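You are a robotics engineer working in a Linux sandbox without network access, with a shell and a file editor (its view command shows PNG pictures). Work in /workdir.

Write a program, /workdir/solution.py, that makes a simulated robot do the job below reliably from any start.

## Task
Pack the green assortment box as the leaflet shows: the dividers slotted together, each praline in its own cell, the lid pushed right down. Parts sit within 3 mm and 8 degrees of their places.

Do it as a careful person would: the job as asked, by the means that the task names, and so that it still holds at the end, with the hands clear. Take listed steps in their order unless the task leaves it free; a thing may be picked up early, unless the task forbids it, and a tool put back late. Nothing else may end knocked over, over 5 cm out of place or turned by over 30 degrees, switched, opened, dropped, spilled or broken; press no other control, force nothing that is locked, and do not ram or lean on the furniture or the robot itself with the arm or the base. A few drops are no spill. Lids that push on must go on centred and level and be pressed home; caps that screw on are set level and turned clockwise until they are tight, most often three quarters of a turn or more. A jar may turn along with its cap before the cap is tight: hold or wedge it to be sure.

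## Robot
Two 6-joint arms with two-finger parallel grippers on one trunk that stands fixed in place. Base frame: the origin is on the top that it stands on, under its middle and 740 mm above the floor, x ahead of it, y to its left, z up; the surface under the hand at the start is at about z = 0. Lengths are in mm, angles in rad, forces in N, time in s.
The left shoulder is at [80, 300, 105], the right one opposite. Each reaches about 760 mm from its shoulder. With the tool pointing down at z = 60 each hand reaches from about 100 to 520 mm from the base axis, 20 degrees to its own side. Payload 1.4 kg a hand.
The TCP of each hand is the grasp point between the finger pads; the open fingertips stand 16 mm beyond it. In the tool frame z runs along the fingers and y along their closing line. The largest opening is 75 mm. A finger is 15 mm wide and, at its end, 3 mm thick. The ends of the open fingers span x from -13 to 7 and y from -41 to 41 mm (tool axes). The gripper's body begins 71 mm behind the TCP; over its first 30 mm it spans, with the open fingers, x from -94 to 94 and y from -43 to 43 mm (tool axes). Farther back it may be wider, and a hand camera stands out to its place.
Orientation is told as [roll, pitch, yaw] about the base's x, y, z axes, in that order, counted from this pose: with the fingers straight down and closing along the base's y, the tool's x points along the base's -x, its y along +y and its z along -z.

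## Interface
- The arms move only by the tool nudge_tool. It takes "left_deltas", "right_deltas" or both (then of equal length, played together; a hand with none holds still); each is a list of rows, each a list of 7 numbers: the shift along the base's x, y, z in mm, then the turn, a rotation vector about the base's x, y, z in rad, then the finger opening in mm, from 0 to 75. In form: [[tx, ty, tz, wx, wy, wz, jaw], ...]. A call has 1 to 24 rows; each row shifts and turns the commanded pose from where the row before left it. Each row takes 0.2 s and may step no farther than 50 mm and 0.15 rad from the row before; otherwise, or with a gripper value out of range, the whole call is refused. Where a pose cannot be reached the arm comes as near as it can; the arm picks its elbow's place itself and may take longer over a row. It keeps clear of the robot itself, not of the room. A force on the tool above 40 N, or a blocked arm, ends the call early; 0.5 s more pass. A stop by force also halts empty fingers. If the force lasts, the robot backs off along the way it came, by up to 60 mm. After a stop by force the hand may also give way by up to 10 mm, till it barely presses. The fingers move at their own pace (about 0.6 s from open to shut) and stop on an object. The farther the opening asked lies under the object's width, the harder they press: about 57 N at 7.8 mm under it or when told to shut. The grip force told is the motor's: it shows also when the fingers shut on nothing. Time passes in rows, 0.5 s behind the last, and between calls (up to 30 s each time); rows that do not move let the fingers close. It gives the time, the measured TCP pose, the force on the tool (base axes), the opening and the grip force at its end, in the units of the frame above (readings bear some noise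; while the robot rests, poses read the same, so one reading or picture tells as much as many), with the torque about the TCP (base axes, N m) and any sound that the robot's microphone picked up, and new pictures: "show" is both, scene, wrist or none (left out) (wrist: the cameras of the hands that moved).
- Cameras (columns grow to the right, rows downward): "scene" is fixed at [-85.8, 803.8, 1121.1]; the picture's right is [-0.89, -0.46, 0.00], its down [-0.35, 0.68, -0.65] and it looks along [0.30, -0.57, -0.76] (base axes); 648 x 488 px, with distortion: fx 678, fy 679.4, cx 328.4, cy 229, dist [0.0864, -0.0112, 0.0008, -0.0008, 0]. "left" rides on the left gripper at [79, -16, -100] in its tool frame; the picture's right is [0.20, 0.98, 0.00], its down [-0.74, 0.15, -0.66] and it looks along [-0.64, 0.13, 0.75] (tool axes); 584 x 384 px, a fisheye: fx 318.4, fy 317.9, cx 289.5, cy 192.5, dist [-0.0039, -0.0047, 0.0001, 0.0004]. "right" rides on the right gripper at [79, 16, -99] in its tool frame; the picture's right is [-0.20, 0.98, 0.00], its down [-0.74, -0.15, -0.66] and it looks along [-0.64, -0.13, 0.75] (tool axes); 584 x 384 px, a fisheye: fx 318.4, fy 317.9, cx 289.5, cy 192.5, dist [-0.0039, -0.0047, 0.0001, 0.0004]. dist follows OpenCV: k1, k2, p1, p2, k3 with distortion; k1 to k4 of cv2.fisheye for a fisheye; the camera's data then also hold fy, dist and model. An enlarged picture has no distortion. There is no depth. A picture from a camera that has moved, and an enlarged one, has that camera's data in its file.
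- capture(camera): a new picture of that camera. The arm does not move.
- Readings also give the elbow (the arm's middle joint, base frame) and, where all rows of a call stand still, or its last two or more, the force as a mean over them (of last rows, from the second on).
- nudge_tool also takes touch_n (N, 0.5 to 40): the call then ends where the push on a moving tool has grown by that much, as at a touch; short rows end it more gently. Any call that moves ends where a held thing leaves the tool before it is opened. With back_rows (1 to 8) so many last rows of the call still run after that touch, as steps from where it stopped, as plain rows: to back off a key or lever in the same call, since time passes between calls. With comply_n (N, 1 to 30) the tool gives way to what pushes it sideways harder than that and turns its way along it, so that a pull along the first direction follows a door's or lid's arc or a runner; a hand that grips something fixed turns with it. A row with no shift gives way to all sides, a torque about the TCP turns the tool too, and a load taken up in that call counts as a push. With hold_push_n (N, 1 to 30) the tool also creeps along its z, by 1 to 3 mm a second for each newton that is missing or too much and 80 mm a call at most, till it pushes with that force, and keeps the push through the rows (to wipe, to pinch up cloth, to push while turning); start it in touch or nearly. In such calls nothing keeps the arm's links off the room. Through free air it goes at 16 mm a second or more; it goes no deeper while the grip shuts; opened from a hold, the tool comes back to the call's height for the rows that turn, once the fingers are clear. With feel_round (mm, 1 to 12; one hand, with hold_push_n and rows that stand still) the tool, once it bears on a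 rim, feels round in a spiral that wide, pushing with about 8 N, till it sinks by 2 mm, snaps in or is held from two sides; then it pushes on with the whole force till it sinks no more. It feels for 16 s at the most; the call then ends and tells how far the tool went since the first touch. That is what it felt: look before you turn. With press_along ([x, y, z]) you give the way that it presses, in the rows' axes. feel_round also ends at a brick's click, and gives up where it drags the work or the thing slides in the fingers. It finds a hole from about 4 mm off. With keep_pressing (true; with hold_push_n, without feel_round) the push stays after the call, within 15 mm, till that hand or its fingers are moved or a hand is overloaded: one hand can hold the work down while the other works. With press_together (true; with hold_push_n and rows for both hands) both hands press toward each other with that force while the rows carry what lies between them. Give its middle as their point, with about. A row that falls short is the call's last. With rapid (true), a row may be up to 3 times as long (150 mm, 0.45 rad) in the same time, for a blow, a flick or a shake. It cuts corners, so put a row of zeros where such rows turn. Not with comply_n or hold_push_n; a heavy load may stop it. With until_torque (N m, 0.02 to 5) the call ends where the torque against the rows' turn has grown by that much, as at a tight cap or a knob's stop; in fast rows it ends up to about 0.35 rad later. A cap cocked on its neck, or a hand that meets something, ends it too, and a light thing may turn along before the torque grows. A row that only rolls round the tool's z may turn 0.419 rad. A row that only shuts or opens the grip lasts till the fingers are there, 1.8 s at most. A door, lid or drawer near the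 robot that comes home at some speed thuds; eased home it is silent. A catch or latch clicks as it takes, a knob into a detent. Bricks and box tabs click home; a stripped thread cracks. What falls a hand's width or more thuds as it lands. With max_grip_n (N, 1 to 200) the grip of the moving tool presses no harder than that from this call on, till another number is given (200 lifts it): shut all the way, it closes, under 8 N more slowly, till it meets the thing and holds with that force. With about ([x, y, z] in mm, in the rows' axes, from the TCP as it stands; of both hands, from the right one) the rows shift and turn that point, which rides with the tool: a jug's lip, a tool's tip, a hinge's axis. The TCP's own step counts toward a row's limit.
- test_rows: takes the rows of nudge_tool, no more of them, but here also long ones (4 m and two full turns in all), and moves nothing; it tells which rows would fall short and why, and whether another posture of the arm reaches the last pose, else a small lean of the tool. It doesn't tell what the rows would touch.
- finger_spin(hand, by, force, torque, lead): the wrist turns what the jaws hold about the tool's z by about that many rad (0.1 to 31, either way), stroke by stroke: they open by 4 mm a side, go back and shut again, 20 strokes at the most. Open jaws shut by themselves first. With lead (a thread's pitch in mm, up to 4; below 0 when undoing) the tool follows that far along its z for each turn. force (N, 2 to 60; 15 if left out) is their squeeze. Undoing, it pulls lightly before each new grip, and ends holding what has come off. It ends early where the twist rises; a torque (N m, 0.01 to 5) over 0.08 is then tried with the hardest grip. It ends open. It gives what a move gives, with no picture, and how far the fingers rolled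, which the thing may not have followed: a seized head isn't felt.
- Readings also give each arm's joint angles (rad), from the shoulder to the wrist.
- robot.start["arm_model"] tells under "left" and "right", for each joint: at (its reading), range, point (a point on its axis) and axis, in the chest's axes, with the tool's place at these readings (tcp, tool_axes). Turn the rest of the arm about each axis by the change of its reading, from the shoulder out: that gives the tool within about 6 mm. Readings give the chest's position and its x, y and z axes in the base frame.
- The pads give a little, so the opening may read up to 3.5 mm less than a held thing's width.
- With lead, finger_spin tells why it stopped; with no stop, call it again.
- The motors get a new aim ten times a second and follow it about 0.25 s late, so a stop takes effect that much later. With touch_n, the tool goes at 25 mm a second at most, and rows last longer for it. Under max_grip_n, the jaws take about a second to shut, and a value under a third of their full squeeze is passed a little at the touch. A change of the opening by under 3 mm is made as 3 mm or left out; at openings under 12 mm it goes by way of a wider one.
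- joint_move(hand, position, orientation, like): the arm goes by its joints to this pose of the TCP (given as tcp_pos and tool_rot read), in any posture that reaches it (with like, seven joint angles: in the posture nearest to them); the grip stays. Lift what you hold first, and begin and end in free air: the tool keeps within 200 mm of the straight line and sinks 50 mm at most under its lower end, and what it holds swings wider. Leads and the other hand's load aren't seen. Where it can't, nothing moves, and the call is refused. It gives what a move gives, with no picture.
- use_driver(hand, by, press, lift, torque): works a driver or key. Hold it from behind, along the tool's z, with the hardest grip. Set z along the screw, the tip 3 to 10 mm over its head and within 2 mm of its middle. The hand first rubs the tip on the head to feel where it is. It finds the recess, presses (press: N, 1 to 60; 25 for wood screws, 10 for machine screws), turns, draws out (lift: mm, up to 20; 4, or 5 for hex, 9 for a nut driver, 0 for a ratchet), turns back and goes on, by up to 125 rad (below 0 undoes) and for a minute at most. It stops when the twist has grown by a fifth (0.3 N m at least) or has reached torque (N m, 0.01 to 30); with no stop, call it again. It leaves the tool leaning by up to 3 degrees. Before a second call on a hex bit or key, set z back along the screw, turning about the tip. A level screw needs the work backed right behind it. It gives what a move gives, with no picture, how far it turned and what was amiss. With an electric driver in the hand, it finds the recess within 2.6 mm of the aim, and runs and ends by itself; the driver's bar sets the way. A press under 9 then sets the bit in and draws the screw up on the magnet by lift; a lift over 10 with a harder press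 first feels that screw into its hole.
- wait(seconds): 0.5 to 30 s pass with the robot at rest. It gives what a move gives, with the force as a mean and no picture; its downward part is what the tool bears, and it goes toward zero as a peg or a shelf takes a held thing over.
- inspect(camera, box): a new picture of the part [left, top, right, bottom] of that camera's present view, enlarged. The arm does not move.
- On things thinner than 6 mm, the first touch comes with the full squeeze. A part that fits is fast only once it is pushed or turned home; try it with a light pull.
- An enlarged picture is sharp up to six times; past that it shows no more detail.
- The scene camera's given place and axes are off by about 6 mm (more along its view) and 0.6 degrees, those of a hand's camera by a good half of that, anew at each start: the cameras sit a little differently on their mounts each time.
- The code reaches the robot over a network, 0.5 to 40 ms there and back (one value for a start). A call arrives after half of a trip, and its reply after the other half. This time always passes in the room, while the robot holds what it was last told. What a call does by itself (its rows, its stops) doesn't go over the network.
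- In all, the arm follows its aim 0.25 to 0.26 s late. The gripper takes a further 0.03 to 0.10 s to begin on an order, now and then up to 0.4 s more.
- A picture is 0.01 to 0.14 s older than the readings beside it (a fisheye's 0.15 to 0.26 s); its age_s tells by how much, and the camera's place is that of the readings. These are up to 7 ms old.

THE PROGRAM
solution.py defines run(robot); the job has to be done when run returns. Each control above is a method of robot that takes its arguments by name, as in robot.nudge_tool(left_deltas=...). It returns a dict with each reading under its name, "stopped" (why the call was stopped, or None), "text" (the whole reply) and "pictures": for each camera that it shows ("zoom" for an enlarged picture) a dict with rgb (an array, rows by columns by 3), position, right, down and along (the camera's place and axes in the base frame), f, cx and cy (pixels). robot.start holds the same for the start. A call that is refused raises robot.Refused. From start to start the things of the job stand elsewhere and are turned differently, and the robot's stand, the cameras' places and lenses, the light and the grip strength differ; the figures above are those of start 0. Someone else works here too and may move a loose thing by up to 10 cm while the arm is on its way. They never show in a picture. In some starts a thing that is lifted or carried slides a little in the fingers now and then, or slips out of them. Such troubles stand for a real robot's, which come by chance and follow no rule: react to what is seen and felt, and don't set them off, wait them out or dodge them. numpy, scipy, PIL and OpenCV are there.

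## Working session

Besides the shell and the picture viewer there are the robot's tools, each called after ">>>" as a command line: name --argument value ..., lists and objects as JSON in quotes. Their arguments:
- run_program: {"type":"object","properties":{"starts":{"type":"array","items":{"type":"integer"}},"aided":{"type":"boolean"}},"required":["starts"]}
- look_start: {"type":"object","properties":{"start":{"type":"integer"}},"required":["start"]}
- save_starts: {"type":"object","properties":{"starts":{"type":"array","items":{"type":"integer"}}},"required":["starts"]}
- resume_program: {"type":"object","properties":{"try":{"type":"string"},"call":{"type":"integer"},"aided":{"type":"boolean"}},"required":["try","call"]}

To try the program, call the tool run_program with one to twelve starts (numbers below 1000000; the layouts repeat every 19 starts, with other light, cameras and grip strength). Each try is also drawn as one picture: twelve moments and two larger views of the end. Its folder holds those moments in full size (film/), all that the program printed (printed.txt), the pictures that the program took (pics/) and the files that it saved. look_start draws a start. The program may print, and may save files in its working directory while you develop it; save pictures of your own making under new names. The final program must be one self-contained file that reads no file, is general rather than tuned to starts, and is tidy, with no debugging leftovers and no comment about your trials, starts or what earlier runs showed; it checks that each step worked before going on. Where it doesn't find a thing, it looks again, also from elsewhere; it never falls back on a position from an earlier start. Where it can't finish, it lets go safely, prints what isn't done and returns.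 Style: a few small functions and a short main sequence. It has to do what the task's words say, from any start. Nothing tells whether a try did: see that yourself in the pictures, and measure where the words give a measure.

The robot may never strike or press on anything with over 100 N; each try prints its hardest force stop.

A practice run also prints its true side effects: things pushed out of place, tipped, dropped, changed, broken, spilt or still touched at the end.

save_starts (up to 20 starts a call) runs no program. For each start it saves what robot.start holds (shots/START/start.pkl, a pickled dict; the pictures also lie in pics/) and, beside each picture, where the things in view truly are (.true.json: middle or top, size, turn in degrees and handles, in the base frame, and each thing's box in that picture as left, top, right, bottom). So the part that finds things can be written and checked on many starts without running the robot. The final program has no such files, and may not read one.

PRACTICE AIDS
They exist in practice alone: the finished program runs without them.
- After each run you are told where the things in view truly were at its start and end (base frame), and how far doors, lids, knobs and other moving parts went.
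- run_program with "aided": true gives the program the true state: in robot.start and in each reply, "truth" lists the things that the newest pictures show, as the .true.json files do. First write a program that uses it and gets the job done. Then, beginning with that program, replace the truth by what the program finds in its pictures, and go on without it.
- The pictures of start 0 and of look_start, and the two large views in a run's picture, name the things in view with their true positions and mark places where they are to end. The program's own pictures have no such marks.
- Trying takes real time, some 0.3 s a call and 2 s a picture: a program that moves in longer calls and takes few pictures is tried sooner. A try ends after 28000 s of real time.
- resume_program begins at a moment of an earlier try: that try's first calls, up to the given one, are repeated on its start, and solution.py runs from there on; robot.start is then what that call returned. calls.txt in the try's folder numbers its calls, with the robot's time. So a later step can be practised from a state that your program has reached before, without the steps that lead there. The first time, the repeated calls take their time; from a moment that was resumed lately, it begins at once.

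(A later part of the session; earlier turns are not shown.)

```bash
cd /workdir && cat src/c_shapes.py; cat dev/s.sh dev/v.py dev/g.py dev/g2.py dev/ed.py
```

```text
# ---------------------------------------------------------------- the parts

LID_TOP = 31.9


def ring(half_x, half_y, z):
    return np.array([[half_x, half_y, z], [-half_x, half_y, z], [-half_x, -half_y, z], [half_x, -half_y, z]])


def sides(corners):
    return [(corners[k - 1], corners[k]) for k in range(len(corners))]


def box_shape():
    rings = [ring(63.5, 44.46, 0), ring(63.5, 44.46, 4.15), ring(59.15, 40.15, 4.15), ring(59.15, 40.15, 20.15),
             ring(58.15, 39.15, 21.15), ring(56.73, 37.63, 21.15), ring(56.13, 37.03, 20.55), ring(56.13, 37.03, 4.2)]
    walls = [np.vstack([r[[k - 1, k]] for r in rings[2:]]) for k in range(4)]
    uprights = [edge for k in (0, 2, 6) for edge in zip(rings[k], rings[k + 1])]
    return Shape([np.vstack(rings[:2])] + walls, sum(map(sides, rings), uprights))


FINGER = [(16, -5.3, 6.7, -0.05, 2.85), (-10.4, -27.4, 6.7, 0.65, 7.6), (-30, -45.6, 7.1, 2.1, 15.4),
          (-47.5, -61.5, 7, 3.1, 23), (-75, -72, 10, 3, 33)]


def finger_shape(gap):
    """Both fingers and the gripper's body in the tool frame, with the edges of the fingers' ends."""
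    solids, edges = [np.vstack([ring(22, 48, -68), ring(22, 48, -100)]) - [3, 0, 0]], []
    for way in (1, -1):
        rings = [np.array([(x, way * (gap / 2 + y), z) for x, y in ((x0, y0), (x1, y0), (x1, y1), (x0, y1))])
                 for z, x0, x1, y0, y1 in FINGER]
        solids += [np.vstack(pair) for pair in zip(rings, rings[1:])]
        edges += sides(rings[0]) + [*zip(rings[0], rings[1]), *zip(rings[1], rings[2])]
    return Shape(solids, edges, density=4)


def lid_shape():
    foot, top = ring(63, 43.85, 0), ring(63, 43.85, LID_TOP)
    bow = [(a * x, y, LID_TOP + z) for x, z in ((23, 0), (29, 5), (29, 14), (21, 19)) for a in (1, -1) for y in (9, -9)]
    ribbon = [((a * x0, b * y0, z0), (a * x1, b * y1, LID_TOP)) for a in (1, -1) for b in (1, -1)
              for x0, y0, z0, x1, y1 in ((63, 6.13, 0, 63, 6.13), (30, 6.13, LID_TOP, 63, 6.13),
                                         (6.13, 43.85, 0, 6.13, 43.85), (6.13, 10, LID_TOP, 6.13, 43.85))]
    return Shape([np.vstack([foot, top]), np.array(bow)], sides(foot) + sides(top) + [*zip(foot, top)] + ribbon)


def divider_shape(long, foot=0.0):
    """A divider from the height foot up: the long one has two notches above, the short one has one below."""
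    def mirror(points):
        return [(-x, z) for x, z in points[::-1]]

    def faces(points):
        return [np.array([(x, y, z) for x, z in points]) for y in (-1.1, 1.1)]

    if long:
        half = [(55.5, foot), (55.5, 17), (21.85, 17), (20.42, 15), (20.42, 8.45), (17.78, 8.45), (17.78, 15), (16.35, 17)]
        pieces = [half[1:5] + [(55.5, 8.45)], half[5:] + mirror(half[5:]), [half[0], (55.5, 8.45), (-55.5, 8.45), (-55.5, foot)]]
    else:
        half = [(1.3, 8.6), (1.3, foot), (36.5, foot), (36.5, 17)]
        pieces = [half + [(1.3, 17)], [(36.5, 17), (36.5, 8.6), (-36.5, 8.6), (-36.5, 17)]]
    front, back = faces(half + mirror(half))
    solids = [np.vstack(faces(piece)) for piece in pieces + [mirror(pieces[0])]]
    return Shape(solids, sides(front) + sides(back) + [*zip(front, back)], tint=np.array([-0.7, 1.7, -1]))


def praline_outline(kind):
    def circle(count):
        return np.exp(2j * np.pi * np.arange(count) / count)

    def rounded(corners, radius, count):
        bend = np.exp(1j * np.pi / len(corners) * np.linspace(-1, 1, count))
        return (corners[:, None] * (1 + radius / abs(corners[0]) * bend)).ravel()

    turn = np.angle(circle(24))
    points = {
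        "dark": rounded((8.95 + 8.95j) * circle(4), 3.05, 4),
        "white": circle(32) * (12.75 + 0.7 * (circle(32) ** 8).real),
        "raspberry": 13 * np.sin(turn) ** 3 + 0.8125j * (np.cos(np.outer(turn, range(5))) @ [2.5, 13, -5, -2, -1]),
        "pistachio": rounded(11.95 * circle(6), 1.75, 2),
        "orange": 13 * circle(24),
        "violet": 14.5 * np.cos(turn) + 11.5j * np.sin(turn),
    }[kind]
    return np.c_[points.real, points.imag]


def praline_shape(kind):
    foot, top = (np.insert(praline_outline(kind), 2, z, axis=1) for z in (0, 23.75))
    bars = [] if kind == "raspberry" else [np.linspace(*edge, 8) for bar in BARS for edge in sides(bar)[::2]]
    marks = [piece for line in bars for piece in zip(line, line[1:])] + [edge for bar in BARS for edge in sides(bar)[1::2] if bars]
    return Shape([np.vstack([foot, top])], sides(foot) + sides(top) + marks, [*zip(foot, top)], 1.5)


TABLE, WOOD, TRAY, SHADE = (195, 190, 185), (190, 150, 95), (180, 175, 165), (40, 48, 38)
GREEN, PINK, GOLD, BROWN, CREAM = (75, 95, 75), (205, 150, 160), (185, 160, 55), (55, 38, 30), (205, 205, 190)
PRALINES = {    # colours of the body and of the bars on it, and the width between the fingers
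    "dark": (BROWN, GOLD, 24), "white": (CREAM, BROWN, 26.9), "raspberry": ((165, 45, 50), None, 23.8),
    "pistachio": ((130, 160, 75), CREAM, 25.7), "orange": ((190, 120, 30), BROWN, 26), "violet": ((115, 80, 155), CREAM, 23)}
BARS = [np.array([(x + side + 2.05 * end, 7.1 * end, 24.3) for side, end in ((-.73, -1), (.73, -1), (.73, 1), (-.73, 1))])
        for x in (-4.5, 0, 4.5)]
FLOOR, PITCH, CRUISE = 4.2, 38.2, 112

# How far a pose may be from its guess: three shifts in mm, three turns in rad.
LOOSE = (7, 7, 7, .06, .06, .08)
LEVEL = (6, 6, 5, .022, .028, .03)
CLOSE = (3, 3, 3, .025, .025, .03)
PINCHED = (4, 3, 4, .025, .09, .03)
SAGGING = (.6, .6, 3, .02, .03, .02)
ASKEW = (5, 5, 5, .06, .06, .16)
UPRIGHT = (5, 5, 1.5, .012, .012, .16)


@dataclass(eq=False)
class Part:
    """A thing of the job. Its frame is at the middle of its underside."""
    name: str
    shape: Shape
    base: float             # height at which it stands before it is packed
    top: float              # height of the face that the sketch shows
    patches: list           # the sketch: outlines with their colours,
    ground: tuple           # on this colour,
    grain: float            # at so many mm a pixel
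    yaw_step: float         # degrees between the turns at which the sketch is tried
    edge_weight: float
    enough: float           # share of its edges that a picture has to show
    symmetric: bool = True
    place: np.ndarray = None    # its pose in the box
    tips: float = 0         # height of the fingertips when they grip it
    grips: tuple = ((0, 0, 0), (0, 0, np.pi))   # where the fingers may take it, and how turned
    width: float = 0        # between the fingers
    squeeze: float = 0      # N
    stages: tuple = ()      # heights over its place at which it is looked at, with the misfit allowed there
    astray: float = 2.8     # the misfit at which it has missed its place
    clear: float = 0        # height over the box's floor that the fingertips keep
    cruise: float = CRUISE  # height at which the hand carries it
    resting: tuple = ASKEW  # how it may lie in the box
    contents: list = field(default_factory=list)
    seen: dict = field(default_factory=dict)    # last pose by each arm's own readings

    def sketch(self):
        """A picture of it from above, with what it holds."""
        half = (abs(self.patches[0][0][:, :2]).max(0) / self.grain).astype(int) + 5
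        image = np.full((*(8 * half[::-1] + 4), 3), self.ground, np.uint8)
        patches = self.patches + [(ring(56, 37, 0), SHADE)] * bool(self.contents)
        for part in self.contents:
            outline, colour = part.patches[0]
            patches.append((outline[:, :2] @ part.place[:2, :2].T + part.place[:2, 3], colour))
        for outline, colour in patches:
            cv2.fillPoly(image, [np.int32((outline[:, :2] / self.grain + half + 0.5) * 4)], colour)
        return cv2.GaussianBlur(cv2.resize(image, None, fx=0.25, fy=0.25, interpolation=cv2.INTER_AREA), (0, 0), 0.7)

    def has_colour(self, view, T):
        """For a praline: whether the top of the one at T is nearer to its colour than to any other kind's."""
        def hue(colour, light):
            log = np.log((colour + 0.03) / (light + 0.03))
            return unit(np.r_[log - 0.75 * log.mean(), 0.33])

        if "praline" not in self.name:
            return True
        top = sample(view.soft, view.pixels(apply(T, np.vstack([ring(r, 0.7 * r, 24) for r in (3, 6.5, 7.5, 8.5)]))))
        seen = hue(np.median(top, axis=0), np.percentile(view.soft, 70, axis=(0, 1)))
        return max(PRALINES, key=lambda kind: seen @ hue(*np.divide([PRALINES[kind][0], TRAY], 255))) in self.name


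def make_box():
    return Part("box", box_shape(), 0, 14, [(ring(63, 45, 0), GREEN)], TABLE, 2.5, 8, 0.2, 0.49,
                tips=11, width=3, squeeze=12)


def make_lid():
    patches = [(ring(63, 44, 0), GREEN), (ring(63, 6, 0), PINK), (ring(6, 44, 0), PINK), (ring(29, 9, 0), PINK)]
    return Part("lid", lid_shape(), 10, LID_TOP, patches, (160, 140, 115), 2, 6, 1.0, 0.55,
                place=flat(z=FLOOR), tips=LID_TOP + 2.5, width=16, squeeze=25, stages=((19.5, 0.8), (14, 2.8)))


def make_divider(long, place):
    return Part("long divider" if long else "short divider", divider_shape(long), 5, 13,
                [(ring(55.5 if long else 36.5, 2.5, 0), GOLD)], WOOD, 1.5, 4, 0, 0.52,
                place=place, tips=8.5, grips=((18 * (not long), 0, 0), (-18 * (not long), 0, np.pi)),
                width=2.2, squeeze=20, stages=((19.5, 0.8), (14, 2.8), (6, 2.8), (1, 2.8)))


def make_praline(kind, place):
    body, bars, width = PRALINES[kind]
    outline = praline_outline(kind)
    return Part(kind + " praline", praline_shape(kind), 4, 24, [(outline, body)] + [(bar, bars) for bar in BARS if bars],
                TRAY, 0.9, 10, 1.2, 0.6, bars is not None, place, tips=13, width=width, squeeze=4,
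                stages=((20, 3), (0.5, 1.2)), astray=9, clear=19.2, cruise=80, resting=UPRIGHT)
#!/bin/bash
# condensed log
grep -v -E "\] (fit|colour|stage|TEXT)" /workdir/runs/$1/full.txt | sed -E 's/ +/ /g; s/ F \[.*gap/ gap/; s/\[ /[/g; s/ \]/]/g; s/-?0\. /0 /g' | cut -c1-${2:-130}
import sys,pickle,cv2,glob,numpy as np
sys.path.insert(0,'/workdir/dev')
from mont import mont,pics
# usage: v.py RUN "idx" cols width [gamma] [nodots]
run=glob.glob(f'/workdir/runs/{sys.argv[1]}*')[0]
log=pickle.load(open(run+'/log.pkl','rb')); P=pics(log[1:]); ims,_=pickle.load(open(run+'/fits.pkl','rb'))
idx=eval('np.r_['+sys.argv[2]+']'); cols=int(sys.argv[3]); w=int(sys.argv[4]); gam=float(sys.argv[5]) if len(sys.argv)>5 else 0.7
out=[]
for j in idx:
    if j>=len(P): break
    i,c,p=P[j]; im=(255*(p['rgb'][:,:,::-1]/255.)**gam).astype(np.uint8); s=min(w/im.shape[1],w*.8/im.shape[0])
    im=cv2.resize(im,None,fx=s,fy=s,interpolation=cv2.INTER_AREA if s<1 else cv2.INTER_CUBIC); txt=f'{j} c{i+1}'
    for n,(k,q,px,o) in enumerate([a for a in ims if a[0]==j]):
        txt+=' %.2f'%q
        if len(sys.argv)>6: continue
        for a in px: cv2.circle(im,tuple(np.round(((a+.5)*s-.5)*16).astype(int)),12,[(0,0,255),(255,255,0),(0,255,0),(255,0,255)][n%4],-1,cv2.LINE_AA,4)
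    cv2.putText(im,txt,(5,18),0,.55,(0,255,255),2); out.append(im)
mont(out,cols,w,max(i.shape[0] for i in out)); print(len(P))
import pickle,sys,re
for run in sys.argv[1:]:
    L=pickle.load(open(f'runs/{run}/log.pkl','rb'))
    for l in open(f'runs/{run}/full.txt'):
        m=re.match(r'\[(\d+)\] gripped (\w+) praline',l)
        if m:
            i=int(m[1]); s=''
            for j in range(i-1,i+9):
                if j>=len(L): break
                o=L[j][2]
                if 'right_finger_gap' in o and L[j][0]=='nudge_tool': s+=' %s/%s'%(o['right_finger_gap'],o['right_grasp_force'])
                if j==i: s+='(%.1fs)'%(o['time']-L[i-1][2]['time'])
            print(run[4:],m[2][:4],s)
import pickle,sys,re,glob
for run in sys.argv[1:]:
    L=pickle.load(open(f'{run}/log.pkl','rb'))
    for l in open(f'{run}/full.txt'):
        m=re.match(r'\[(\d+)\] gripped (\w+) praline',l)
        if m:
            i=int(m[1]); j0=i
            while L[j0-1][0]=='joint_move' or 'max_grip_n' in L[j0-1][1]: j0-=1
            if j0==i and L[i][2]['right_grasp_force']<9: continue
            s=''
            for j in range(j0-1,i+3):
                n,k,o=L[j]
                if n=='nudge_tool': s+=' | %.1f%s>%s/%s %.1fs%s'%(k['right_deltas'][-1][6],'m'*('max_grip_n' in k),o['right_finger_gap'],o['right_grasp_force'],o['time']-L[j-1][2].get('time',0),' STOP'*bool(o['stopped']))
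                elif n=='joint_move': s+=' | jm>%s/%s'%(o['right_finger_gap'],o['right_grasp_force'])
            print(run[9:],i,m[2][:4],s)
def sub(f,a,b):
    f='/workdir/src/'+f; s=open(f).read(); assert s.count(a)==1,(f,a,s.count(a)); open(f,'w').write(s.replace(a,b))
def cut(f,a,b,new):
    f='/workdir/src/'+f; s=open(f).read(); i=s.index(a); j=s.index(b,i) if b else len(s); open(f,'w').write(s[:i]+new+s[j:])
```

```bash
cd /workdir && for d in runs/024_start* runs/025* runs/026* runs/027*; do echo == $d; grep -v -E "\] (fit|colour|stage)" $d/full.txt | cut -c1-600 | head -30; done; ls runs/028_start12; cat runs/028_start12/printed.txt | tail -20
```

```text
== runs/024_start1
== runs/025_start14
== runs/026_start1
== runs/027_start1
calls.txt
film
film.png
fits.pkl
full.txt
log.pkl
pics
printed.txt
solution.py
one: plain5 raspberry 1 18.4/0S 18.4/0S
one: cap4 white 50 25.9/3 23.9/4
one: cap2 dark 50 22.7/4 20.9/6
one: cap4near orange 49 24.1/6 21.8/6(12)
one: plain4.2 violet 3 20.2/12 18.4/0Sgrep: runs/024_start1/full.txt: No such file or directory
grep: runs/025_start14/full.txt: No such file or directory
grep: runs/026_start1/full.txt: No such file or directory
grep: runs/027_start1/full.txt: No such file or directory
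```

```bash
cd /workdir && python3 dev/g2.py runs/023* | cut -c1-330; python3 dev/g2.py runs/022* | cut -c1-300
```

```text
start1 565 viol  | 34.0>35.0/0.1 0.9s | 20.6m>20.5/0.0 1.8s STOP | jm>20.5/0.0 | 17.5m>17.1/2.7 1.7s | 17.5>17.1/2.3 1.5s | 17.5>17.1/2.5 1.5s
start1 622 viol  | 31.0>31.9/0.0 1.0s | 20.6m>21.7/0.0 1.8s | 17.5m>16.7/4.6 1.7s
start14 429 pist  | 36.7>36.8/0.0 0.9s | 23.3m>23.0/47.8 1.8s STOP | jm>23.0/48.1 | 23.3>23.0/47.9 1.5s | 23.3>23.0/47.7 1.5s
start15 427 pist  | 36.7>36.1/0.1 1.0s | 23.3m>22.8/45.7 1.7s STOP | jm>22.8/46.1 | 23.3>22.8/45.5 1.6s | 23.3>22.8/45.2 1.5s
start17 291 rasp  | 34.8>35.0/0.0 0.9s | 21.4m>21.8/4.7 2.0s STOP | jm>21.8/5.3 | 21.4>21.8/4.8 1.5s | 21.4>21.8/4.9 1.6s
start18 305 rasp  | 34.8>34.3/0.1 0.9s | 21.4m>21.1/0.1 2.2s STOP | jm>21.1/0.1 | 18.3m>18.4/6.3 1.7s | 18.3>18.4/6.5 1.6s | 18.3>18.4/6.0 1.5s
start18 508 pist  | 36.7>36.4/0.0 0.9s | 23.3m>24.5/0.2 1.8s | 20.2m>23.8/5.6 1.7s | 20.2>23.8/6.0 1.5s | 20.2>23.8/5.8 1.6s
start9 397 dark  | 35.0>34.9/0.1 0.9s | 21.6m>21.8/10.0 1.8s | 21.6>21.8/9.8 1.5s | 21.6>21.8/9.2 1.5s
start4 370 rasp  | 34.2>34.4/0.1 0.9s | 0.0m>20.2/17.4 1.8s | 0.0>20.4/5.4 1.5s | 0.0>20.4/4.8 1.6s
start4 575 oran  | 37.0>37.4/0.0 1.0s | 0.0m>22.8/9.8 1.7s | 0.0>20.4/6.3 2.1s | 0.0>20.4/5.8 1.6s
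start5 444 whit  | 37.9>38.9/0.0 0.9s | 0.0m>24.1/20.0 1.8s | 0.0>24.1/7.4 1.5s | 0.0>24.1/7.1 1.5s
start8 394 dark  | 35.0>34.6/0.2 0.9s | 0.0m>20.6/15.7 1.7s | 0.0>18.3/5.5 2.0s | 0.0>18.3/5.9 1.6s
start9 407 dark  | 35.0>35.8/0.1 0.9s | 0.0m>20.2/17.7 2.2s | 0.0>20.9/6.6 1.6s | 0.0>20.9/7.0 1.5s
```

```bash
cd /workdir && for d in runs/024_start* runs/025* runs/026* runs/027*; do echo == $d; cut -c1-900 $d/printed.txt | head -20;  sed -n '/^def run(robot)/,$p' $d/solution.py | head -24; done
```

```text
== runs/024_start1
ramp 20.1/0S 20.1/0 20.5/0 20.5/0 20.5/0 20.5/0 20.5/0 20.8/0 20.8/0 20.8/0 20.8/0 21.1/0 21.1/0 21.1/0 21.1/0 21.1/0 21.1/0 21.1/0 21.1/0 21.1/0 20.1/0 20.1/0 20.1/0 20.1/0 20.1/0 20.1/0 20.1/0 20.1/0 20.5/0 20.5/0 20.5/0 20.5/0 20.5/0 20.5/0 20.5/0 20.5/0 20.5/0 20.5/0 20.5/0 20.5/0 20.5/0 20.5/0 20.5/0 20.5/0 20.5/0
direct 20.5/0 20.5/0 20.5/0 20.5/0 20.5/0 20.5/0 20.5/0 20.5/0 20.5/0 20.5/0 20.5/0 20.5/0 20.5/0 20.5/0 20.5/0 20.5/0 20.5/0 20.5/0 20.5/0 20.5/0 20.5/0 20.5/0 20.5/0 20.5/0 20.5/0 20.5/0 20.5/0 20.5/0 20.5/0 20.5/0 20.5/0 20.5/0 20.5/0 20.5/0 20.5/0 20.5/0 20.5/0 20.5/0 20.5/0 20.5/0 20.5/0 20.5/0 20.5/0 20.5/0 20.5/0
def run(robot):
    def go(jaws, **k):
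        return robot.nudge_tool(right_deltas=[[0, 0, 0, 0, 0, 0, j] for j in jaws], **k)
    w = 23
    go([w + 11] * 3, max_grip_n=200)
    for name, path in (('ramp', [w + 7, w + 3.9, w + .8, w - 2.4, w - 2.4]), ('direct', [w - 2.4] * 4)):
        out = []
        for i in range(45):
            o0 = go([w + 11] * 2)
            o = go(path)
            o2 = go([path[-1]])
            out.append('%.1f/%.0f%s%s' % (o['right_finger_gap'], o['right_grasp_force'], 'S' * bool(o['stopped'] or o2['stopped']),
                       '>%.0f' % o2['right_grasp_force'] if abs(o2['right_grasp_force'] - o['right_grasp_force']) > 1.5 else ''))
        print(name, ' '.join(out))
== runs/025_start14
26.7 26.7/0>26.7/0 26.7/0>26.7/0 26.7/0>26.7/0 26.7/0>26.7/0 26.7/0>26.7/0 26.7/0>26.7/0
25.7 25.8/0>25.8/0 25.8/0>25.8/0 25.8/0>25.8/0 25.8/0>25.8/0 25.8/0>25.8/0 25.8/0>25.8/0
25.2 25.8/0>25.8/0 25.8/0>25.8/0 25.8/0>25.8/0 25.8/0>25.8/0 25.8/0>25.8/0 25.8/0>25.8/0
24.7 24.6/0>24.6/0 24.6/0>24.6/0 24.6/0>24.6/0 24.6/0>24.6/0 24.6/0>24.6/0 24.6/0>24.6/0
24.2 24.6/0>24.6/0 24.6/0>24.6/0 24.6/0>24.6/0 24.6/0>24.6/0 24.6/0>24.6/0 24.6/0>24.6/0
23.7 24.2/2>24.2/2 23.0/47>23.0/47 24.2/1>24.2/2 23.7/13>23.7/13 24.2/2>24.2/2 23.0/47>23.0/47
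23.2 23.9/6>23.9/5 23.9/5>23.9/6 23.9/5>23.9/5 23.9/5>23.9/5 23.9/5>23.9/5 23.9/5>23.9/5
22.7 23.7/7>23.9/6 23.9/5>23.9/6 23.7/6>23.9/6 23.9/6>23.9/5 23.9/7>23.9/7 23.9/6>23.9/5
21.7 23.7/9>23.7/9 23.7/10>23.7/10 23.7/11>23.7/10 23.7/10>23.7/11 23.7/10>23.7/10 23.7/11>23.7/10
def run(robot):
    def go(jaws, **k):
        return robot.nudge_tool(right_deltas=[[0, 0, 0, 0, 0, 0, j] for j in jaws], **k)
    def s(o):
        return '%.1f/%.0f%s' % (o['right_finger_gap'], o['right_grasp_force'], 'S' * bool(o['stopped']))
    w = 25.7
    go([w + 11] * 3, max_grip_n=200)
    for under in (-1, 0, 0.5, 1, 1.5, 2, 2.5, 3, 4):
        out = []
        for i in range(6):
            go([w + 11] * 2)
            o = go([w - under])
            o2 = go([w - under] * 3)
            out.append(s(o) + '>' + s(o2))
        print('%.1f' % (w - under), ' '.join(out))
== runs/026_start1
200 19.0 20.8/10 20.8/10 20.8/10 20.8/10 20.8/10 20.8/10 20.8/10 20.8/10 20.8/10 20.8/10 20.8/10 20.8/10 20.8/10 20.8/10 20.8/10 20.8/10 20.8/10 20.8/10 20.8/10 20.8/10 20.8/9 20.8/10 20.8/10 20.8/10 20.8/10 20.8/10 20.8/10 20.8/10 20.8/10 20.8/10 20.8/10 20.8/10 20.8/10 20.8/10 20.8/10 20.8/10 20.8/10 20.8/10 20.8/10 20.8/10 20.8/10 20.8/10 20.8/10 20.8/10 20.8/9 20.8/9 20.8/10 20.8/10 20.8/10 20.8/10
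4 19.0 21.7/4 21.4/4 21.4/5 21.1/7 21.7/3 21.7/4 21.4/4 21.4/5 22.0/3 21.1/8 21.1/7 21.1/7 21.1/7 21.7/4 21.7/4 21.4/4 21.4/5 22.0/2 21.7/4 21.4/5 21.7/3 21.1/7 21.7/3 21.4/4 21.1/6 21.7/3 21.7/4 21.4/4 21.1/6 21.7/3 20.8/5 20.5/7 20.5/8 20.5/7 20.5/5 21.1/3 20.5/5 20.1/8 20.1/8 20.5/5 20.1/6 20.1/8 20.1/8 18.6/0S
200 18.0 18.0/1 18.3/1
200 17.0 15.2/4S 16.7/0
200 16.0 15.8/0
200 15.0 14.9/0
200 14.0 14.3/2 13.3/9
200 13.0 10.5/38S 13.3/0
def run(robot):
    def go(jaws, **k):
        return robot.nudge_tool(right_deltas=[[0, 0, 0, 0, 0, 0, j] for j in jaws], **k)
    def s(o):
        return '%.1f/%.0f%s' % (o['right_finger_gap'], o['right_grasp_force'], 'S' * bool(o['stopped']))
    w = 23
    for cap, under, n in ((200, 4, 50), (4, 4, 50), (200, 5, 2), (200, 6, 2), (200, 7, 2), (200, 8, 2), (200, 9, 2), (200, 10, 2)):
        out = []
        for i in range(n):
            go([w + 11] * 2, max_grip_n=cap)
            o = go([w - under] * 2)
            out.append(s(o))
            if o['right_grasp_force'] < 1 and o['right_finger_gap'] < w - 3:
                break
        print(cap, '%.1f' % (w - under), ' '.join(out))
== runs/027_start1
19.3 20.8/9.7 20.5/10.8 19.2/0.0S 19.2/0.0 19.2/0.0 19.2/0.1
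19.6 19.2/0.0 19.2/0.1 19.2/0.1 19.2/0.0 19.2/0.0 19.2/0.2 19.2/0.1 19.2/0.1 19.2/0.1 19.2/0.1 19.2/0.1 19.2/0.1
19.9 20.1/0.0 20.1/0.1 20.1/0.0 20.1/0.0 20.1/0.0 20.1/0.0 20.1/0.1 20.1/0.0 20.1/0.1 20.1/0.1 20.1/0.1 20.1/0.1
19.0 19.2/0.1 19.2/0.0
18.5 18.3/0.0 18.3/0.1 18.3/0.1
18.0 18.3/0.0 18.3/0.0 18.3/0.0
19.0 19.2/0.1
17.5 17.1/0.1 17.1/0.1 17.1/0.0
19.0 19.2/0.0
17.0 17.1/0.1 17.1/0.1 17.1/0.1
19.0 19.2/0.0
16.0 16.4/0.8 15.2/7.8 16.4/1.0
19.0 19.2/0.1
15.0 11.5/34.6S 14.9/0.1
def run(robot):
    def go(jaws, **k):
        return robot.nudge_tool(right_deltas=[[0, 0, 0, 0, 0, 0, j] for j in jaws], **k)
    def s(o):
        return '%.1f/%.1f%s' % (o['right_finger_gap'], o['right_grasp_force'], 'S' * bool(o['stopped']))
    w = 23
    for under, n in ((3.7, 6), (3.4, 12), (3.1, 12), (4, 2), (4.5, 3), (5, 3), (4, 1), (5.5, 3), (4, 1), (6, 3), (4, 1), (7, 3), (4, 1), (8, 2)):
        out = []
        for i in range(n):
            go([w + 11] * 2, max_grip_n=200)
            o = go([w - under] * 6)
            out.append(s(o))
        print('%.1f' % (w - under), ' '.join(out))
```

```bash
cd /workdir && cat > tmp/a.py <<'E'
import pickle,sys
for run in ('028_start10','028_start12','028_start14'):
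    L=pickle.load(open(f'runs/{run}/log.pkl','rb'))
    s='';last=None
    for j,(n,k,o) in enumerate(L):
        if n=='nudge_tool' and 'max_grip_n' in k and k['max_grip_n']<10 and j+2<len(L):
            key=(k['max_grip_n'],round(k['right_deltas'][0][6],1))
            if key!=last: s+='\n%s %s: '%(run,key); last=key
            a,b=L[j+1][2],L[j+2][2]
            s+=' %.2f:%.1f/%.0f'%(a['time']-o['time'],a['right_finger_gap'],a['right_grasp_force'])
            if abs(a['right_finger_gap']-b['right_finger_gap'])>0.35 or abs(a['right_grasp_force']-b['right_grasp_force'])>3: s+='>>%.1f/%.0f'%(b['right_finger_gap'],b['right_grasp_force'])
    print(s)
E
python3 tmp/a.py
```

```text
028_start10 (4, 37.9):  1.50:25.7/3 1.60:25.4/4 1.50:25.2/5 1.50:25.0/6 1.30:24.7/8 1.50:25.4/4 1.60:25.4/5 1.50:25.2/4 1.50:25.0/7 1.50:25.7/4 2.40:24.5/6 1.50:25.2/3 1.50:24.5/7 1.60:25.2/4 1.50:24.5/6 1.50:25.0/4 1.70:24.5/6 1.30:24.2/7 1.50:24.0/8 1.50:24.5/6 1.70:24.2/8 1.60:24.0/8 1.50:24.0/8 1.50:24.0/8 1.50:24.0/7 1.50:24.0/8 1.60:24.0/8 1.50:24.0/8 1.50:24.5/6 1.30:24.2/7 1.50:24.0/8 1.50:24.0/8 1.50:24.0/8 2.10:24.2/6 1.70:24.0/7 1.50:24.0/8 1.70:24.0/8 2.00:24.0/6 1.70:24.0/8 2.10:23.8/8 2.10:24.0/6 1.50:24.0/5 1.70:24.0/7 1.50:24.0/6 1.50:24.0/6 1.80:24.0/6 1.70:24.0/7 1.50:24.0/5 1.60:24.0/6 1.70:24.0/6
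028_start10 (2, 35.0):  1.60:22.6/4 1.50:22.6/4 1.50:23.0/2 1.30:23.3/1 1.50:22.8/3 1.60:22.6/4 1.50:22.6/5 1.50:23.0/2 1.50:22.8/4 1.30:23.0/2 1.50:22.8/4 1.50:22.6/5 1.50:22.6/5 1.50:22.8/3 1.50:22.8/4 1.60:22.6/4 1.50:22.6/5 1.50:22.8/2 1.50:22.8/4 1.50:22.6/4 1.50:22.6/5 1.50:21.6/18>>21.1/7 2.30:20.9/6 2.30:20.6/6 2.20:20.6/6 2.30:20.4/6 1.70:20.6/6 2.20:20.4/6 1.70:20.4/5 1.70:20.6/5 1.80:20.6/5 2.20:20.4/6 1.70:20.4/5 2.20:20.4/6 1.70:20.4/6 1.70:20.4/6 1.70:21.1/2 1.50:20.6/4 2.30:20.4/6 1.70:20.4/6 1.70:20.4/6 1.70:20.4/6 1.80:21.1/2 2.20:20.4/6 1.50:21.1/3 2.30:20.4/6 1.70:21.1/2 2.20:20.4/5 1.70:20.4/5 1.80:20.4/5
028_start10 (4, 29.5):  1.10:24.5/5 1.10:24.0/7 1.10:24.0/6 1.10:23.3/20>>23.3/6 1.10:23.3/5 1.30:23.3/5 1.10:23.5/6 1.10:23.5/5 1.10:23.5/6 1.10:23.5/5 1.10:23.5/5 1.20:23.5/4 1.10:23.5/6 1.10:23.5/5 1.10:23.5/6 1.10:23.5/6 1.10:23.5/5 1.10:23.5/6 1.10:24.0/3 1.10:23.8/4 1.10:23.5/5 1.10:23.5/5 1.10:23.5/5 1.10:24.0/3 0.90:23.8/4 0.90:22.6/12>>23.3/6 1.10:23.3/6 1.10:23.3/5 1.10:23.3/5 1.20:23.5/5 1.10:23.5/5 1.10:23.5/5 1.10:23.5/5 1.10:23.5/6 1.10:23.5/6 1.10:23.5/5 1.10:23.5/5 1.10:23.5/5 1.10:23.5/6 1.20:23.5/5 1.10:23.5/6 1.10:23.5/6 1.10:23.5/6 1.10:23.5/5 1.00:24.0/3 1.10:23.8/4 1.70:23.3/6 1.10:24.0/3 1.10:23.8/4 1.10:23.5/5

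028_start12 (4, 37.9):  1.60:25.9/2 1.60:25.6/4 1.60:25.4/4 1.60:25.4/5 1.60:25.9/3 2.00:25.6/4 1.60:25.4/4 1.50:25.4/5 1.50:25.9/3 1.30:24.7/8 1.50:25.6/4 1.50:25.4/5 1.50:25.9/3 1.50:25.6/3 1.50:25.4/4 1.50:25.4/5 1.50:25.9/3 1.50:25.6/4 2.10:24.5/5 1.60:24.1/6 1.60:24.1/8 1.60:24.5/6 1.80:24.1/8 1.60:23.9/8 1.60:23.9/8 1.60:23.6/12>>23.8/7 1.60:24.1/5 1.70:23.8/7 1.70:23.6/8 1.50:23.0/11>>23.6/7 1.70:23.2/8 1.70:23.6/6 1.50:23.2/8 1.70:24.3/3 1.70:23.6/7 1.70:23.6/6 1.70:23.8/6 1.70:23.8/6 1.70:23.8/6 1.80:23.8/6 1.80:23.4/7 1.60:23.2/8 1.80:23.6/7 2.00:23.2/8 1.80:23.6/6 1.50:23.8/5 1.50:23.8/5 1.70:23.4/7 1.70:23.2/8 1.70:23.9/4
028_start12 (2, 35.0):  1.50:22.7/4 1.50:23.0/2 1.50:22.7/4 1.50:22.7/4 1.60:22.5/5 1.60:23.0/3 1.60:22.7/4 1.60:22.5/5 1.60:22.5/5 1.60:23.0/3 1.60:22.7/4 1.60:23.0/2 1.60:22.7/4 1.50:22.7/4 1.50:22.5/5 1.50:23.0/3 1.50:22.7/4 1.50:22.7/4 1.50:23.0/3 1.50:22.7/3 1.50:22.7/4 1.50:23.0/3 1.50:22.7/4 1.50:22.7/4 1.50:22.5/5 2.30:22.0/5 2.30:21.4/5 1.60:22.0/3 2.30:21.4/6 1.50:21.4/5 1.70:21.4/5 1.50:21.4/5 1.70:21.4/5 2.30:21.2/6 1.50:21.2/6 1.50:21.2/5 1.50:21.2/5 1.50:21.2/5 1.70:21.2/5 2.20:21.1/6 2.30:20.9/5 1.70:21.1/6 2.30:20.9/5 2.20:20.9/5 1.70:20.9/6 1.70:21.1/5 1.70:21.1/5 1.70:20.9/5 2.40:20.9/6 2.30:20.9/5
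028_start12 (4, 29.5):  1.30:24.1/6 1.20:23.8/8 1.10:24.1/6 1.20:23.0/20>>22.9/5 1.20:23.6/3 1.20:23.2/4 1.20:23.0/4 1.20:23.0/5 1.00:23.6/3 0.90:22.7/8 1.10:22.5/8 1.10:23.2/4 1.10:23.0/5 1.10:23.0/5 1.10:23.0/5 1.10:23.0/5 1.10:23.0/5 1.10:23.0/6 1.10:23.0/5 1.10:23.0/5 1.10:23.0/6 1.10:23.6/3 1.10:23.2/4 1.20:23.0/4 1.40:23.0/5 1.20:23.0/5 1.20:23.0/5 1.20:23.0/5 1.20:23.0/5 1.20:23.0/5 1.10:23.0/5 0.90:23.6/2 1.50:23.2/4 1.10:23.2/4 1.10:23.8/3 1.30:22.7/8 1.10:23.2/4 1.60:22.9/6 1.10:22.7/8 1.20:23.4/4 1.20:23.2/5 1.00:23.8/2 1.20:23.4/4 1.00:22.5/8>>22.5/5 1.20:23.0/3 1.20:22.9/4 1.70:22.3/6 1.10:22.9/3 1.10:21.6/12>>21.8/6

028_start14 (4, 37.9):  1.50:25.3/4 1.50:25.3/4 1.60:24.8/6 1.50:25.5/4 1.50:25.3/4 1.50:25.3/4 1.50:25.8/3 1.50:25.5/4 1.50:25.3/4 1.60:26.0/2 1.50:25.5/3 1.50:25.3/5 1.60:26.0/2 1.70:24.8/8 1.50:25.5/4 1.50:25.3/5 1.50:24.8/6 1.50:25.5/3 1.30:24.6/8 1.70:24.6/7 1.50:25.5/4 1.50:25.3/5 1.60:24.8/7 1.50:25.5/3 1.30:24.4/12>>23.9/6 1.60:23.9/5 1.70:23.7/6 1.70:23.9/6 1.70:23.7/8 1.50:23.7/8 1.50:23.7/6 1.80:23.7/8 1.50:23.5/8 1.50:23.5/8 1.50:23.7/7 1.80:23.9/5 1.90:23.9/5 1.70:23.7/7 1.60:23.7/7 1.50:23.9/6 1.50:23.9/6 1.60:24.2/5 1.70:24.2/5 1.50:23.9/5 1.70:23.7/7 1.50:23.7/7 1.70:23.5/8 1.50:23.5/9 1.60:23.5/8 1.50:23.5/8
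028_start14 (2, 35.0):  1.50:23.0/2 1.50:22.5/3 1.50:22.5/4 1.50:23.0/2 1.50:22.5/4 1.50:22.5/5 1.80:23.0/2 1.50:22.5/3 1.50:22.5/5 1.60:23.0/3 1.50:22.5/4 1.50:22.5/4 1.50:23.0/3 1.50:23.2/1 1.50:22.8/3 1.30:23.0/2 1.50:22.8/4 1.50:22.5/4 1.50:23.0/2 1.50:22.5/3 1.50:23.0/2 1.50:22.8/3 1.60:22.5/4 1.50:23.0/3 1.50:22.5/4 1.40:23.0/1 1.50:22.8/3 1.50:22.5/5 1.70:23.0/2 1.50:22.5/3 1.30:23.0/1 1.50:21.6/12>>20.9/5 1.70:20.9/4 2.30:20.5/5 1.70:20.9/2 2.30:20.2/5 1.70:20.0/5 1.70:20.0/5 1.70:20.0/6 1.70:20.7/2 2.30:20.0/5 1.70:20.0/5 1.70:20.0/5 1.70:20.0/5 1.50:20.5/2 1.80:20.0/4 1.70:20.0/4 1.70:20.0/5 1.70:20.0/6 1.70:20.0/6
028_start14 (4, 29.5):  1.10:23.9/6 1.10:22.3/16>>20.9/5
```

```bash
cd /workdir && cat > tmp/a.py <<'E'
import pickle,sys
for run in ('028_start10','028_start12','028_start14'):
    L=pickle.load(open(f'runs/{run}/log.pkl','rb'))
    s='';last=None
    for j,(n,k,o) in enumerate(L):
        if n=='nudge_tool' and 'max_grip_n' in k and k['max_grip_n']<10 and j+2<len(L):
            key=(k['max_grip_n'],round(k['right_deltas'][0][6],1))
            if key!=last: s+='\n%s %s: '%(run,key); last=key; c=0
            c+=1
            if c>(33 if key[1]>30 else 8): continue
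            a,b=L[j+1][2],L[j+2][2]
            s+=' %.1f>%.1f/%.0f(%.1f)'%(o['right_finger_gap'],a['right_finger_gap'],a['right_grasp_force'],a['time']-o['time'])
    print(s)
E
python3 tmp/a.py; python3 - <<'E'
import pickle
L=pickle.load(open('/workdir/runs/028_start14/log.pkl','rb'))
for j,(n,k,o) in enumerate(L):
    if n=='nudge_tool' and k.get('max_grip_n')==2:
        print(L[j+1][2]['text']); print(L[j+2][2]['text'][:600]); break
E
```

```text
028_start10 (4, 37.9):  37.9>25.7/3(1.5) 37.7>25.4/4(1.6) 37.4>25.2/5(1.5) 38.4>25.0/6(1.5) 37.9>24.7/8(1.3) 37.9>25.4/4(1.5) 37.4>25.4/5(1.6) 37.4>25.2/4(1.5) 38.4>25.0/7(1.5) 37.9>25.7/4(1.5) 37.7>24.5/6(2.4) 37.4>25.2/3(1.5) 38.2>24.5/7(1.5) 37.4>25.2/4(1.6) 38.2>24.5/6(1.5) 37.4>25.0/4(1.5) 37.9>24.5/6(1.7) 37.4>24.2/7(1.3) 38.2>24.0/8(1.5) 38.2>24.5/6(1.5) 37.4>24.2/8(1.7) 38.2>24.0/8(1.6) 38.2>24.0/8(1.5) 38.2>24.0/8(1.5) 38.2>24.0/7(1.5) 38.2>24.0/8(1.5) 38.2>24.0/8(1.6) 38.2>24.0/8(1.5) 38.2>24.5/6(1.5) 37.4>24.2/7(1.3) 38.2>24.0/8(1.5) 38.2>24.0/8(1.5) 38.2>24.0/8(1.5)
028_start10 (2, 35.0):  34.8>22.6/4(1.6) 34.6>22.6/4(1.5) 35.5>23.0/2(1.5) 35.0>23.3/1(1.3) 35.3>22.8/3(1.5) 34.8>22.6/4(1.6) 34.6>22.6/5(1.5) 35.5>23.0/2(1.5) 35.0>22.8/4(1.5) 34.8>23.0/2(1.3) 35.0>22.8/4(1.5) 34.8>22.6/5(1.5) 34.6>22.6/5(1.5) 35.5>22.8/3(1.5) 34.8>22.8/4(1.5) 34.8>22.6/4(1.6) 34.6>22.6/5(1.5) 35.5>22.8/2(1.5) 34.8>22.8/4(1.5) 34.8>22.6/4(1.5) 34.6>22.6/5(1.5) 35.5>21.6/18(1.5) 35.0>20.9/6(2.3) 34.8>20.6/6(2.3) 34.8>20.6/6(2.2) 34.6>20.4/6(2.3) 35.5>20.6/6(1.7) 34.6>20.4/6(2.2) 35.5>20.4/5(1.7) 34.6>20.6/5(1.7) 34.6>20.6/5(1.8) 34.6>20.4/6(2.2) 35.5>20.4/5(1.7)
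028_start10 (4, 29.5):  30.5>24.5/5(1.1) 29.3>24.0/7(1.1) 30.0>24.0/6(1.1) 29.0>23.3/20(1.1) 29.3>23.3/5(1.1) 29.3>23.3/5(1.3) 29.3>23.5/6(1.1) 29.3>23.5/5(1.1)

028_start12 (4, 37.9):  38.3>25.9/2(1.6) 38.0>25.6/4(1.6) 37.6>25.4/4(1.6) 37.4>25.4/5(1.6) 38.3>25.9/3(1.6) 38.0>25.6/4(2.0) 37.6>25.4/4(1.6) 37.4>25.4/5(1.5) 38.3>25.9/3(1.5) 38.0>24.7/8(1.3) 37.6>25.6/4(1.5) 37.4>25.4/5(1.5) 38.3>25.9/3(1.5) 38.0>25.6/3(1.5) 37.6>25.4/4(1.5) 37.4>25.4/5(1.5) 38.3>25.9/3(1.5) 38.0>25.6/4(1.5) 37.6>24.5/5(2.1) 37.4>24.1/6(1.6) 38.2>24.1/8(1.6) 38.2>24.5/6(1.6) 38.3>24.1/8(1.8) 38.2>23.9/8(1.6) 38.0>23.9/8(1.6) 38.0>23.6/12(1.6) 37.8>24.1/5(1.6) 38.2>23.8/7(1.7) 37.8>23.6/8(1.7) 37.6>23.0/11(1.5) 37.4>23.2/8(1.7) 38.3>23.6/6(1.7) 37.4>23.2/8(1.5)
028_start12 (2, 35.0):  34.9>22.7/4(1.5) 34.7>23.0/2(1.5) 35.1>22.7/4(1.5) 34.7>22.7/4(1.5) 34.6>22.5/5(1.6) 35.5>23.0/3(1.6) 34.9>22.7/4(1.6) 34.7>22.5/5(1.6) 34.6>22.5/5(1.6) 35.5>23.0/3(1.6) 34.9>22.7/4(1.6) 34.7>23.0/2(1.6) 35.1>22.7/4(1.6) 34.7>22.7/4(1.5) 34.6>22.5/5(1.5) 35.5>23.0/3(1.5) 34.9>22.7/4(1.5) 34.7>22.7/4(1.5) 34.6>23.0/3(1.5) 34.9>22.7/3(1.5) 34.7>22.7/4(1.5) 34.6>23.0/3(1.5) 34.9>22.7/4(1.5) 34.7>22.7/4(1.5) 34.6>22.5/5(1.5) 35.5>22.0/5(2.3) 34.9>21.4/5(2.3) 34.6>22.0/3(1.6) 34.9>21.4/6(2.3) 35.5>21.4/5(1.5) 35.5>21.4/5(1.7) 35.5>21.4/5(1.5) 35.5>21.4/5(1.7)
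028_start12 (4, 29.5):  29.9>24.1/6(1.3) 29.2>23.8/8(1.2) 29.9>24.1/6(1.1) 29.2>23.0/20(1.2) 29.9>23.6/3(1.2) 29.5>23.2/4(1.2) 29.3>23.0/4(1.2) 29.2>23.0/5(1.2)

028_start14 (4, 37.9):  37.5>25.3/4(1.5) 37.5>25.3/4(1.5) 38.4>24.8/6(1.6) 38.0>25.5/4(1.5) 37.5>25.3/4(1.5) 37.5>25.3/4(1.5) 38.4>25.8/3(1.5) 37.7>25.5/4(1.5) 37.5>25.3/4(1.5) 38.4>26.0/2(1.6) 38.0>25.5/3(1.5) 37.5>25.3/5(1.5) 38.4>26.0/2(1.6) 38.0>24.8/8(1.7) 37.7>25.5/4(1.5) 37.5>25.3/5(1.5) 38.4>24.8/6(1.5) 38.0>25.5/3(1.5) 37.5>24.6/8(1.3) 37.7>24.6/7(1.7) 37.7>25.5/4(1.5) 37.5>25.3/5(1.5) 38.4>24.8/7(1.6) 38.0>25.5/3(1.5) 37.5>24.4/12(1.3) 38.0>23.9/5(1.6) 38.0>23.7/6(1.7) 37.7>23.9/6(1.7) 38.0>23.7/8(1.7) 37.5>23.7/8(1.5) 37.5>23.7/6(1.5) 37.7>23.7/8(1.8) 37.5>23.5/8(1.5)
028_start14 (2, 35.0):  35.4>23.0/2(1.5) 35.0>22.5/3(1.5) 34.5>22.5/4(1.5) 35.4>23.0/2(1.5) 35.0>22.5/4(1.5) 34.5>22.5/5(1.5) 35.4>23.0/2(1.8) 35.0>22.5/3(1.5) 34.5>22.5/5(1.5) 35.4>23.0/3(1.6) 35.0>22.5/4(1.5) 34.5>22.5/4(1.5) 35.4>23.0/3(1.5) 35.0>23.2/1(1.5) 35.2>22.8/3(1.5) 34.7>23.0/2(1.3) 35.2>22.8/4(1.5) 34.7>22.5/4(1.5) 35.4>23.0/2(1.5) 35.0>22.5/3(1.5) 34.5>23.0/2(1.5) 35.0>22.8/3(1.5) 34.7>22.5/4(1.6) 35.4>23.0/3(1.5) 35.0>22.5/4(1.5) 34.5>23.0/1(1.4) 35.0>22.8/3(1.5) 34.7>22.5/5(1.5) 35.4>23.0/2(1.7) 35.0>22.5/3(1.5) 34.5>23.0/1(1.3) 35.2>21.6/12(1.5) 35.0>20.9/4(1.7)
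028_start14 (4, 29.5):  29.9>23.9/6(1.1) 29.0>22.3/16(1.1)
time: 495.0
left_tcp_pos: [400.3, 292.4, 119.6]
left_tool_rot: [-0.021, -0.005, 0.007]
left_contact_force: [-0.1, 0.2, -0.5]
left_mean force: [-0.02, -0.06, -0.01]
left_wrist_torque: [0.0, 0.01, 0.01]
left_finger_gap: 75.0
left_grasp_force: 0.0
left_joint angles: [0.01, 0.435, 0.0, 1.312, 1.388, 1.552, 0.017]
left_elbow: [190.9, 298.9, 344.0]
right_tcp_pos: [335.5, -240.7, 32.5]
right_tool_rot: [-0.047, 0.033, -1.056]
right_contact_force: [0.1, 1.1, 0.3]
right_mean force: [-0.42, 1.05, -0.52]
right_wrist_torque: [-0.01, -0.01, -0.07]
right_finger_gap: 23.0
right_grasp_force: 2.5
right_joint angles: [0.065, 0.218, 0.0, 1.965, 1.016, 1.56, 1.121]
right_elbow: [136.9, -295.1, 363.1]
right joints allow a turn about the tool's z of: [0.873, -3.316]
chest position: [0.0, -0.0, 104.8]
chest axes: [[1.0, 0.0, 0.0], [0.0, 1.0, 0.0], [0.0, 0.0, 1.0]]
time: 496.4
left_tcp_pos: [400.3, 292.4, 119.6]
left_tool_rot: [-0.021, -0.005, 0.007]
left_contact_force: [0.7, -0.6, 0.6]
left_mean force: [0.18, -0.05, -0.05]
left_wrist_torque: [0.01, 0.03, 0.01]
left_finger_gap: 75.0
left_grasp_force: 0.2
left_joint angles: [0.01, 0.435, 0.0, 1.312, 1.388, 1.552, 0.017]
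left_elbow: [190.9, 298.9, 344.0]
right_tcp_pos: [335.5, -240.8, 32.5]
right_tool_rot: [-0.047, 0.033, -1.056]
right_contact_force: [-0.5, 0.7, -0.1]
right_mean force: [0.0, 1.14, 0.01]
right_wrist_torque: [-0.04, 0.0, -0.02]
right_finger_gap: 23.0
right_grasp_force: 2.8
right_joint angles
```

```bash
cd /workdir && cat > tmp/a.py <<'E'
import pickle,sys,re,glob
W=dict(dark=24,white=26.9,raspberry=23.8,pistachio=25.7,orange=26,violet=23)
rows=[]
for run in sorted(glob.glob('runs/022*')+glob.glob('runs/021*')):
    L=pickle.load(open(f'{run}/log.pkl','rb'))
    for l in open(f'{run}/full.txt'):
        m=re.match(r'\[(\d+)\] gripped (\w+) praline',l)
        if m:
            i=int(m[1]); w=W[m[2]]
            g0=L[i-1][2]['right_finger_gap']; o=L[i][2]; o2=L[i+1][2]
            rows.append((g0-w,'%s %s g0-w %.1f travel %.1f gap-w %.1f F %.1f then %.1f %.1f cap %s'%(run[5:],m[2][:4],g0-w,g0-o['right_finger_gap'],o['right_finger_gap']-w,o['right_grasp_force'],o2['right_finger_gap']-w,o2['right_grasp_force'],L[i][1].get('max_grip_n'))))
for r in sorted(rows): print(r[1])
E
python3 tmp/a.py
```

```text
Traceback (most recent call last):
  File "/workdir/tmp/a.py", line 11, in <module>
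    rows.append((g0-w,'%s %s g0-w %.1f travel %.1f gap-w %.1f F %.1f then %.1f %.1f cap %s'%(run[5:],m[2][:4],g0-w,g0-o['right_finger_gap'],o['right_finger_gap']-w,o['right_grasp_force'],o2['right_finger_gap']-w,o2['right_grasp_force'],L[i][1].get('max_grip_n'))))
                                                                                                                                                                                           ~~^^^^^^^^^^^^^^^^^^^^
KeyError: 'right_finger_gap'
```

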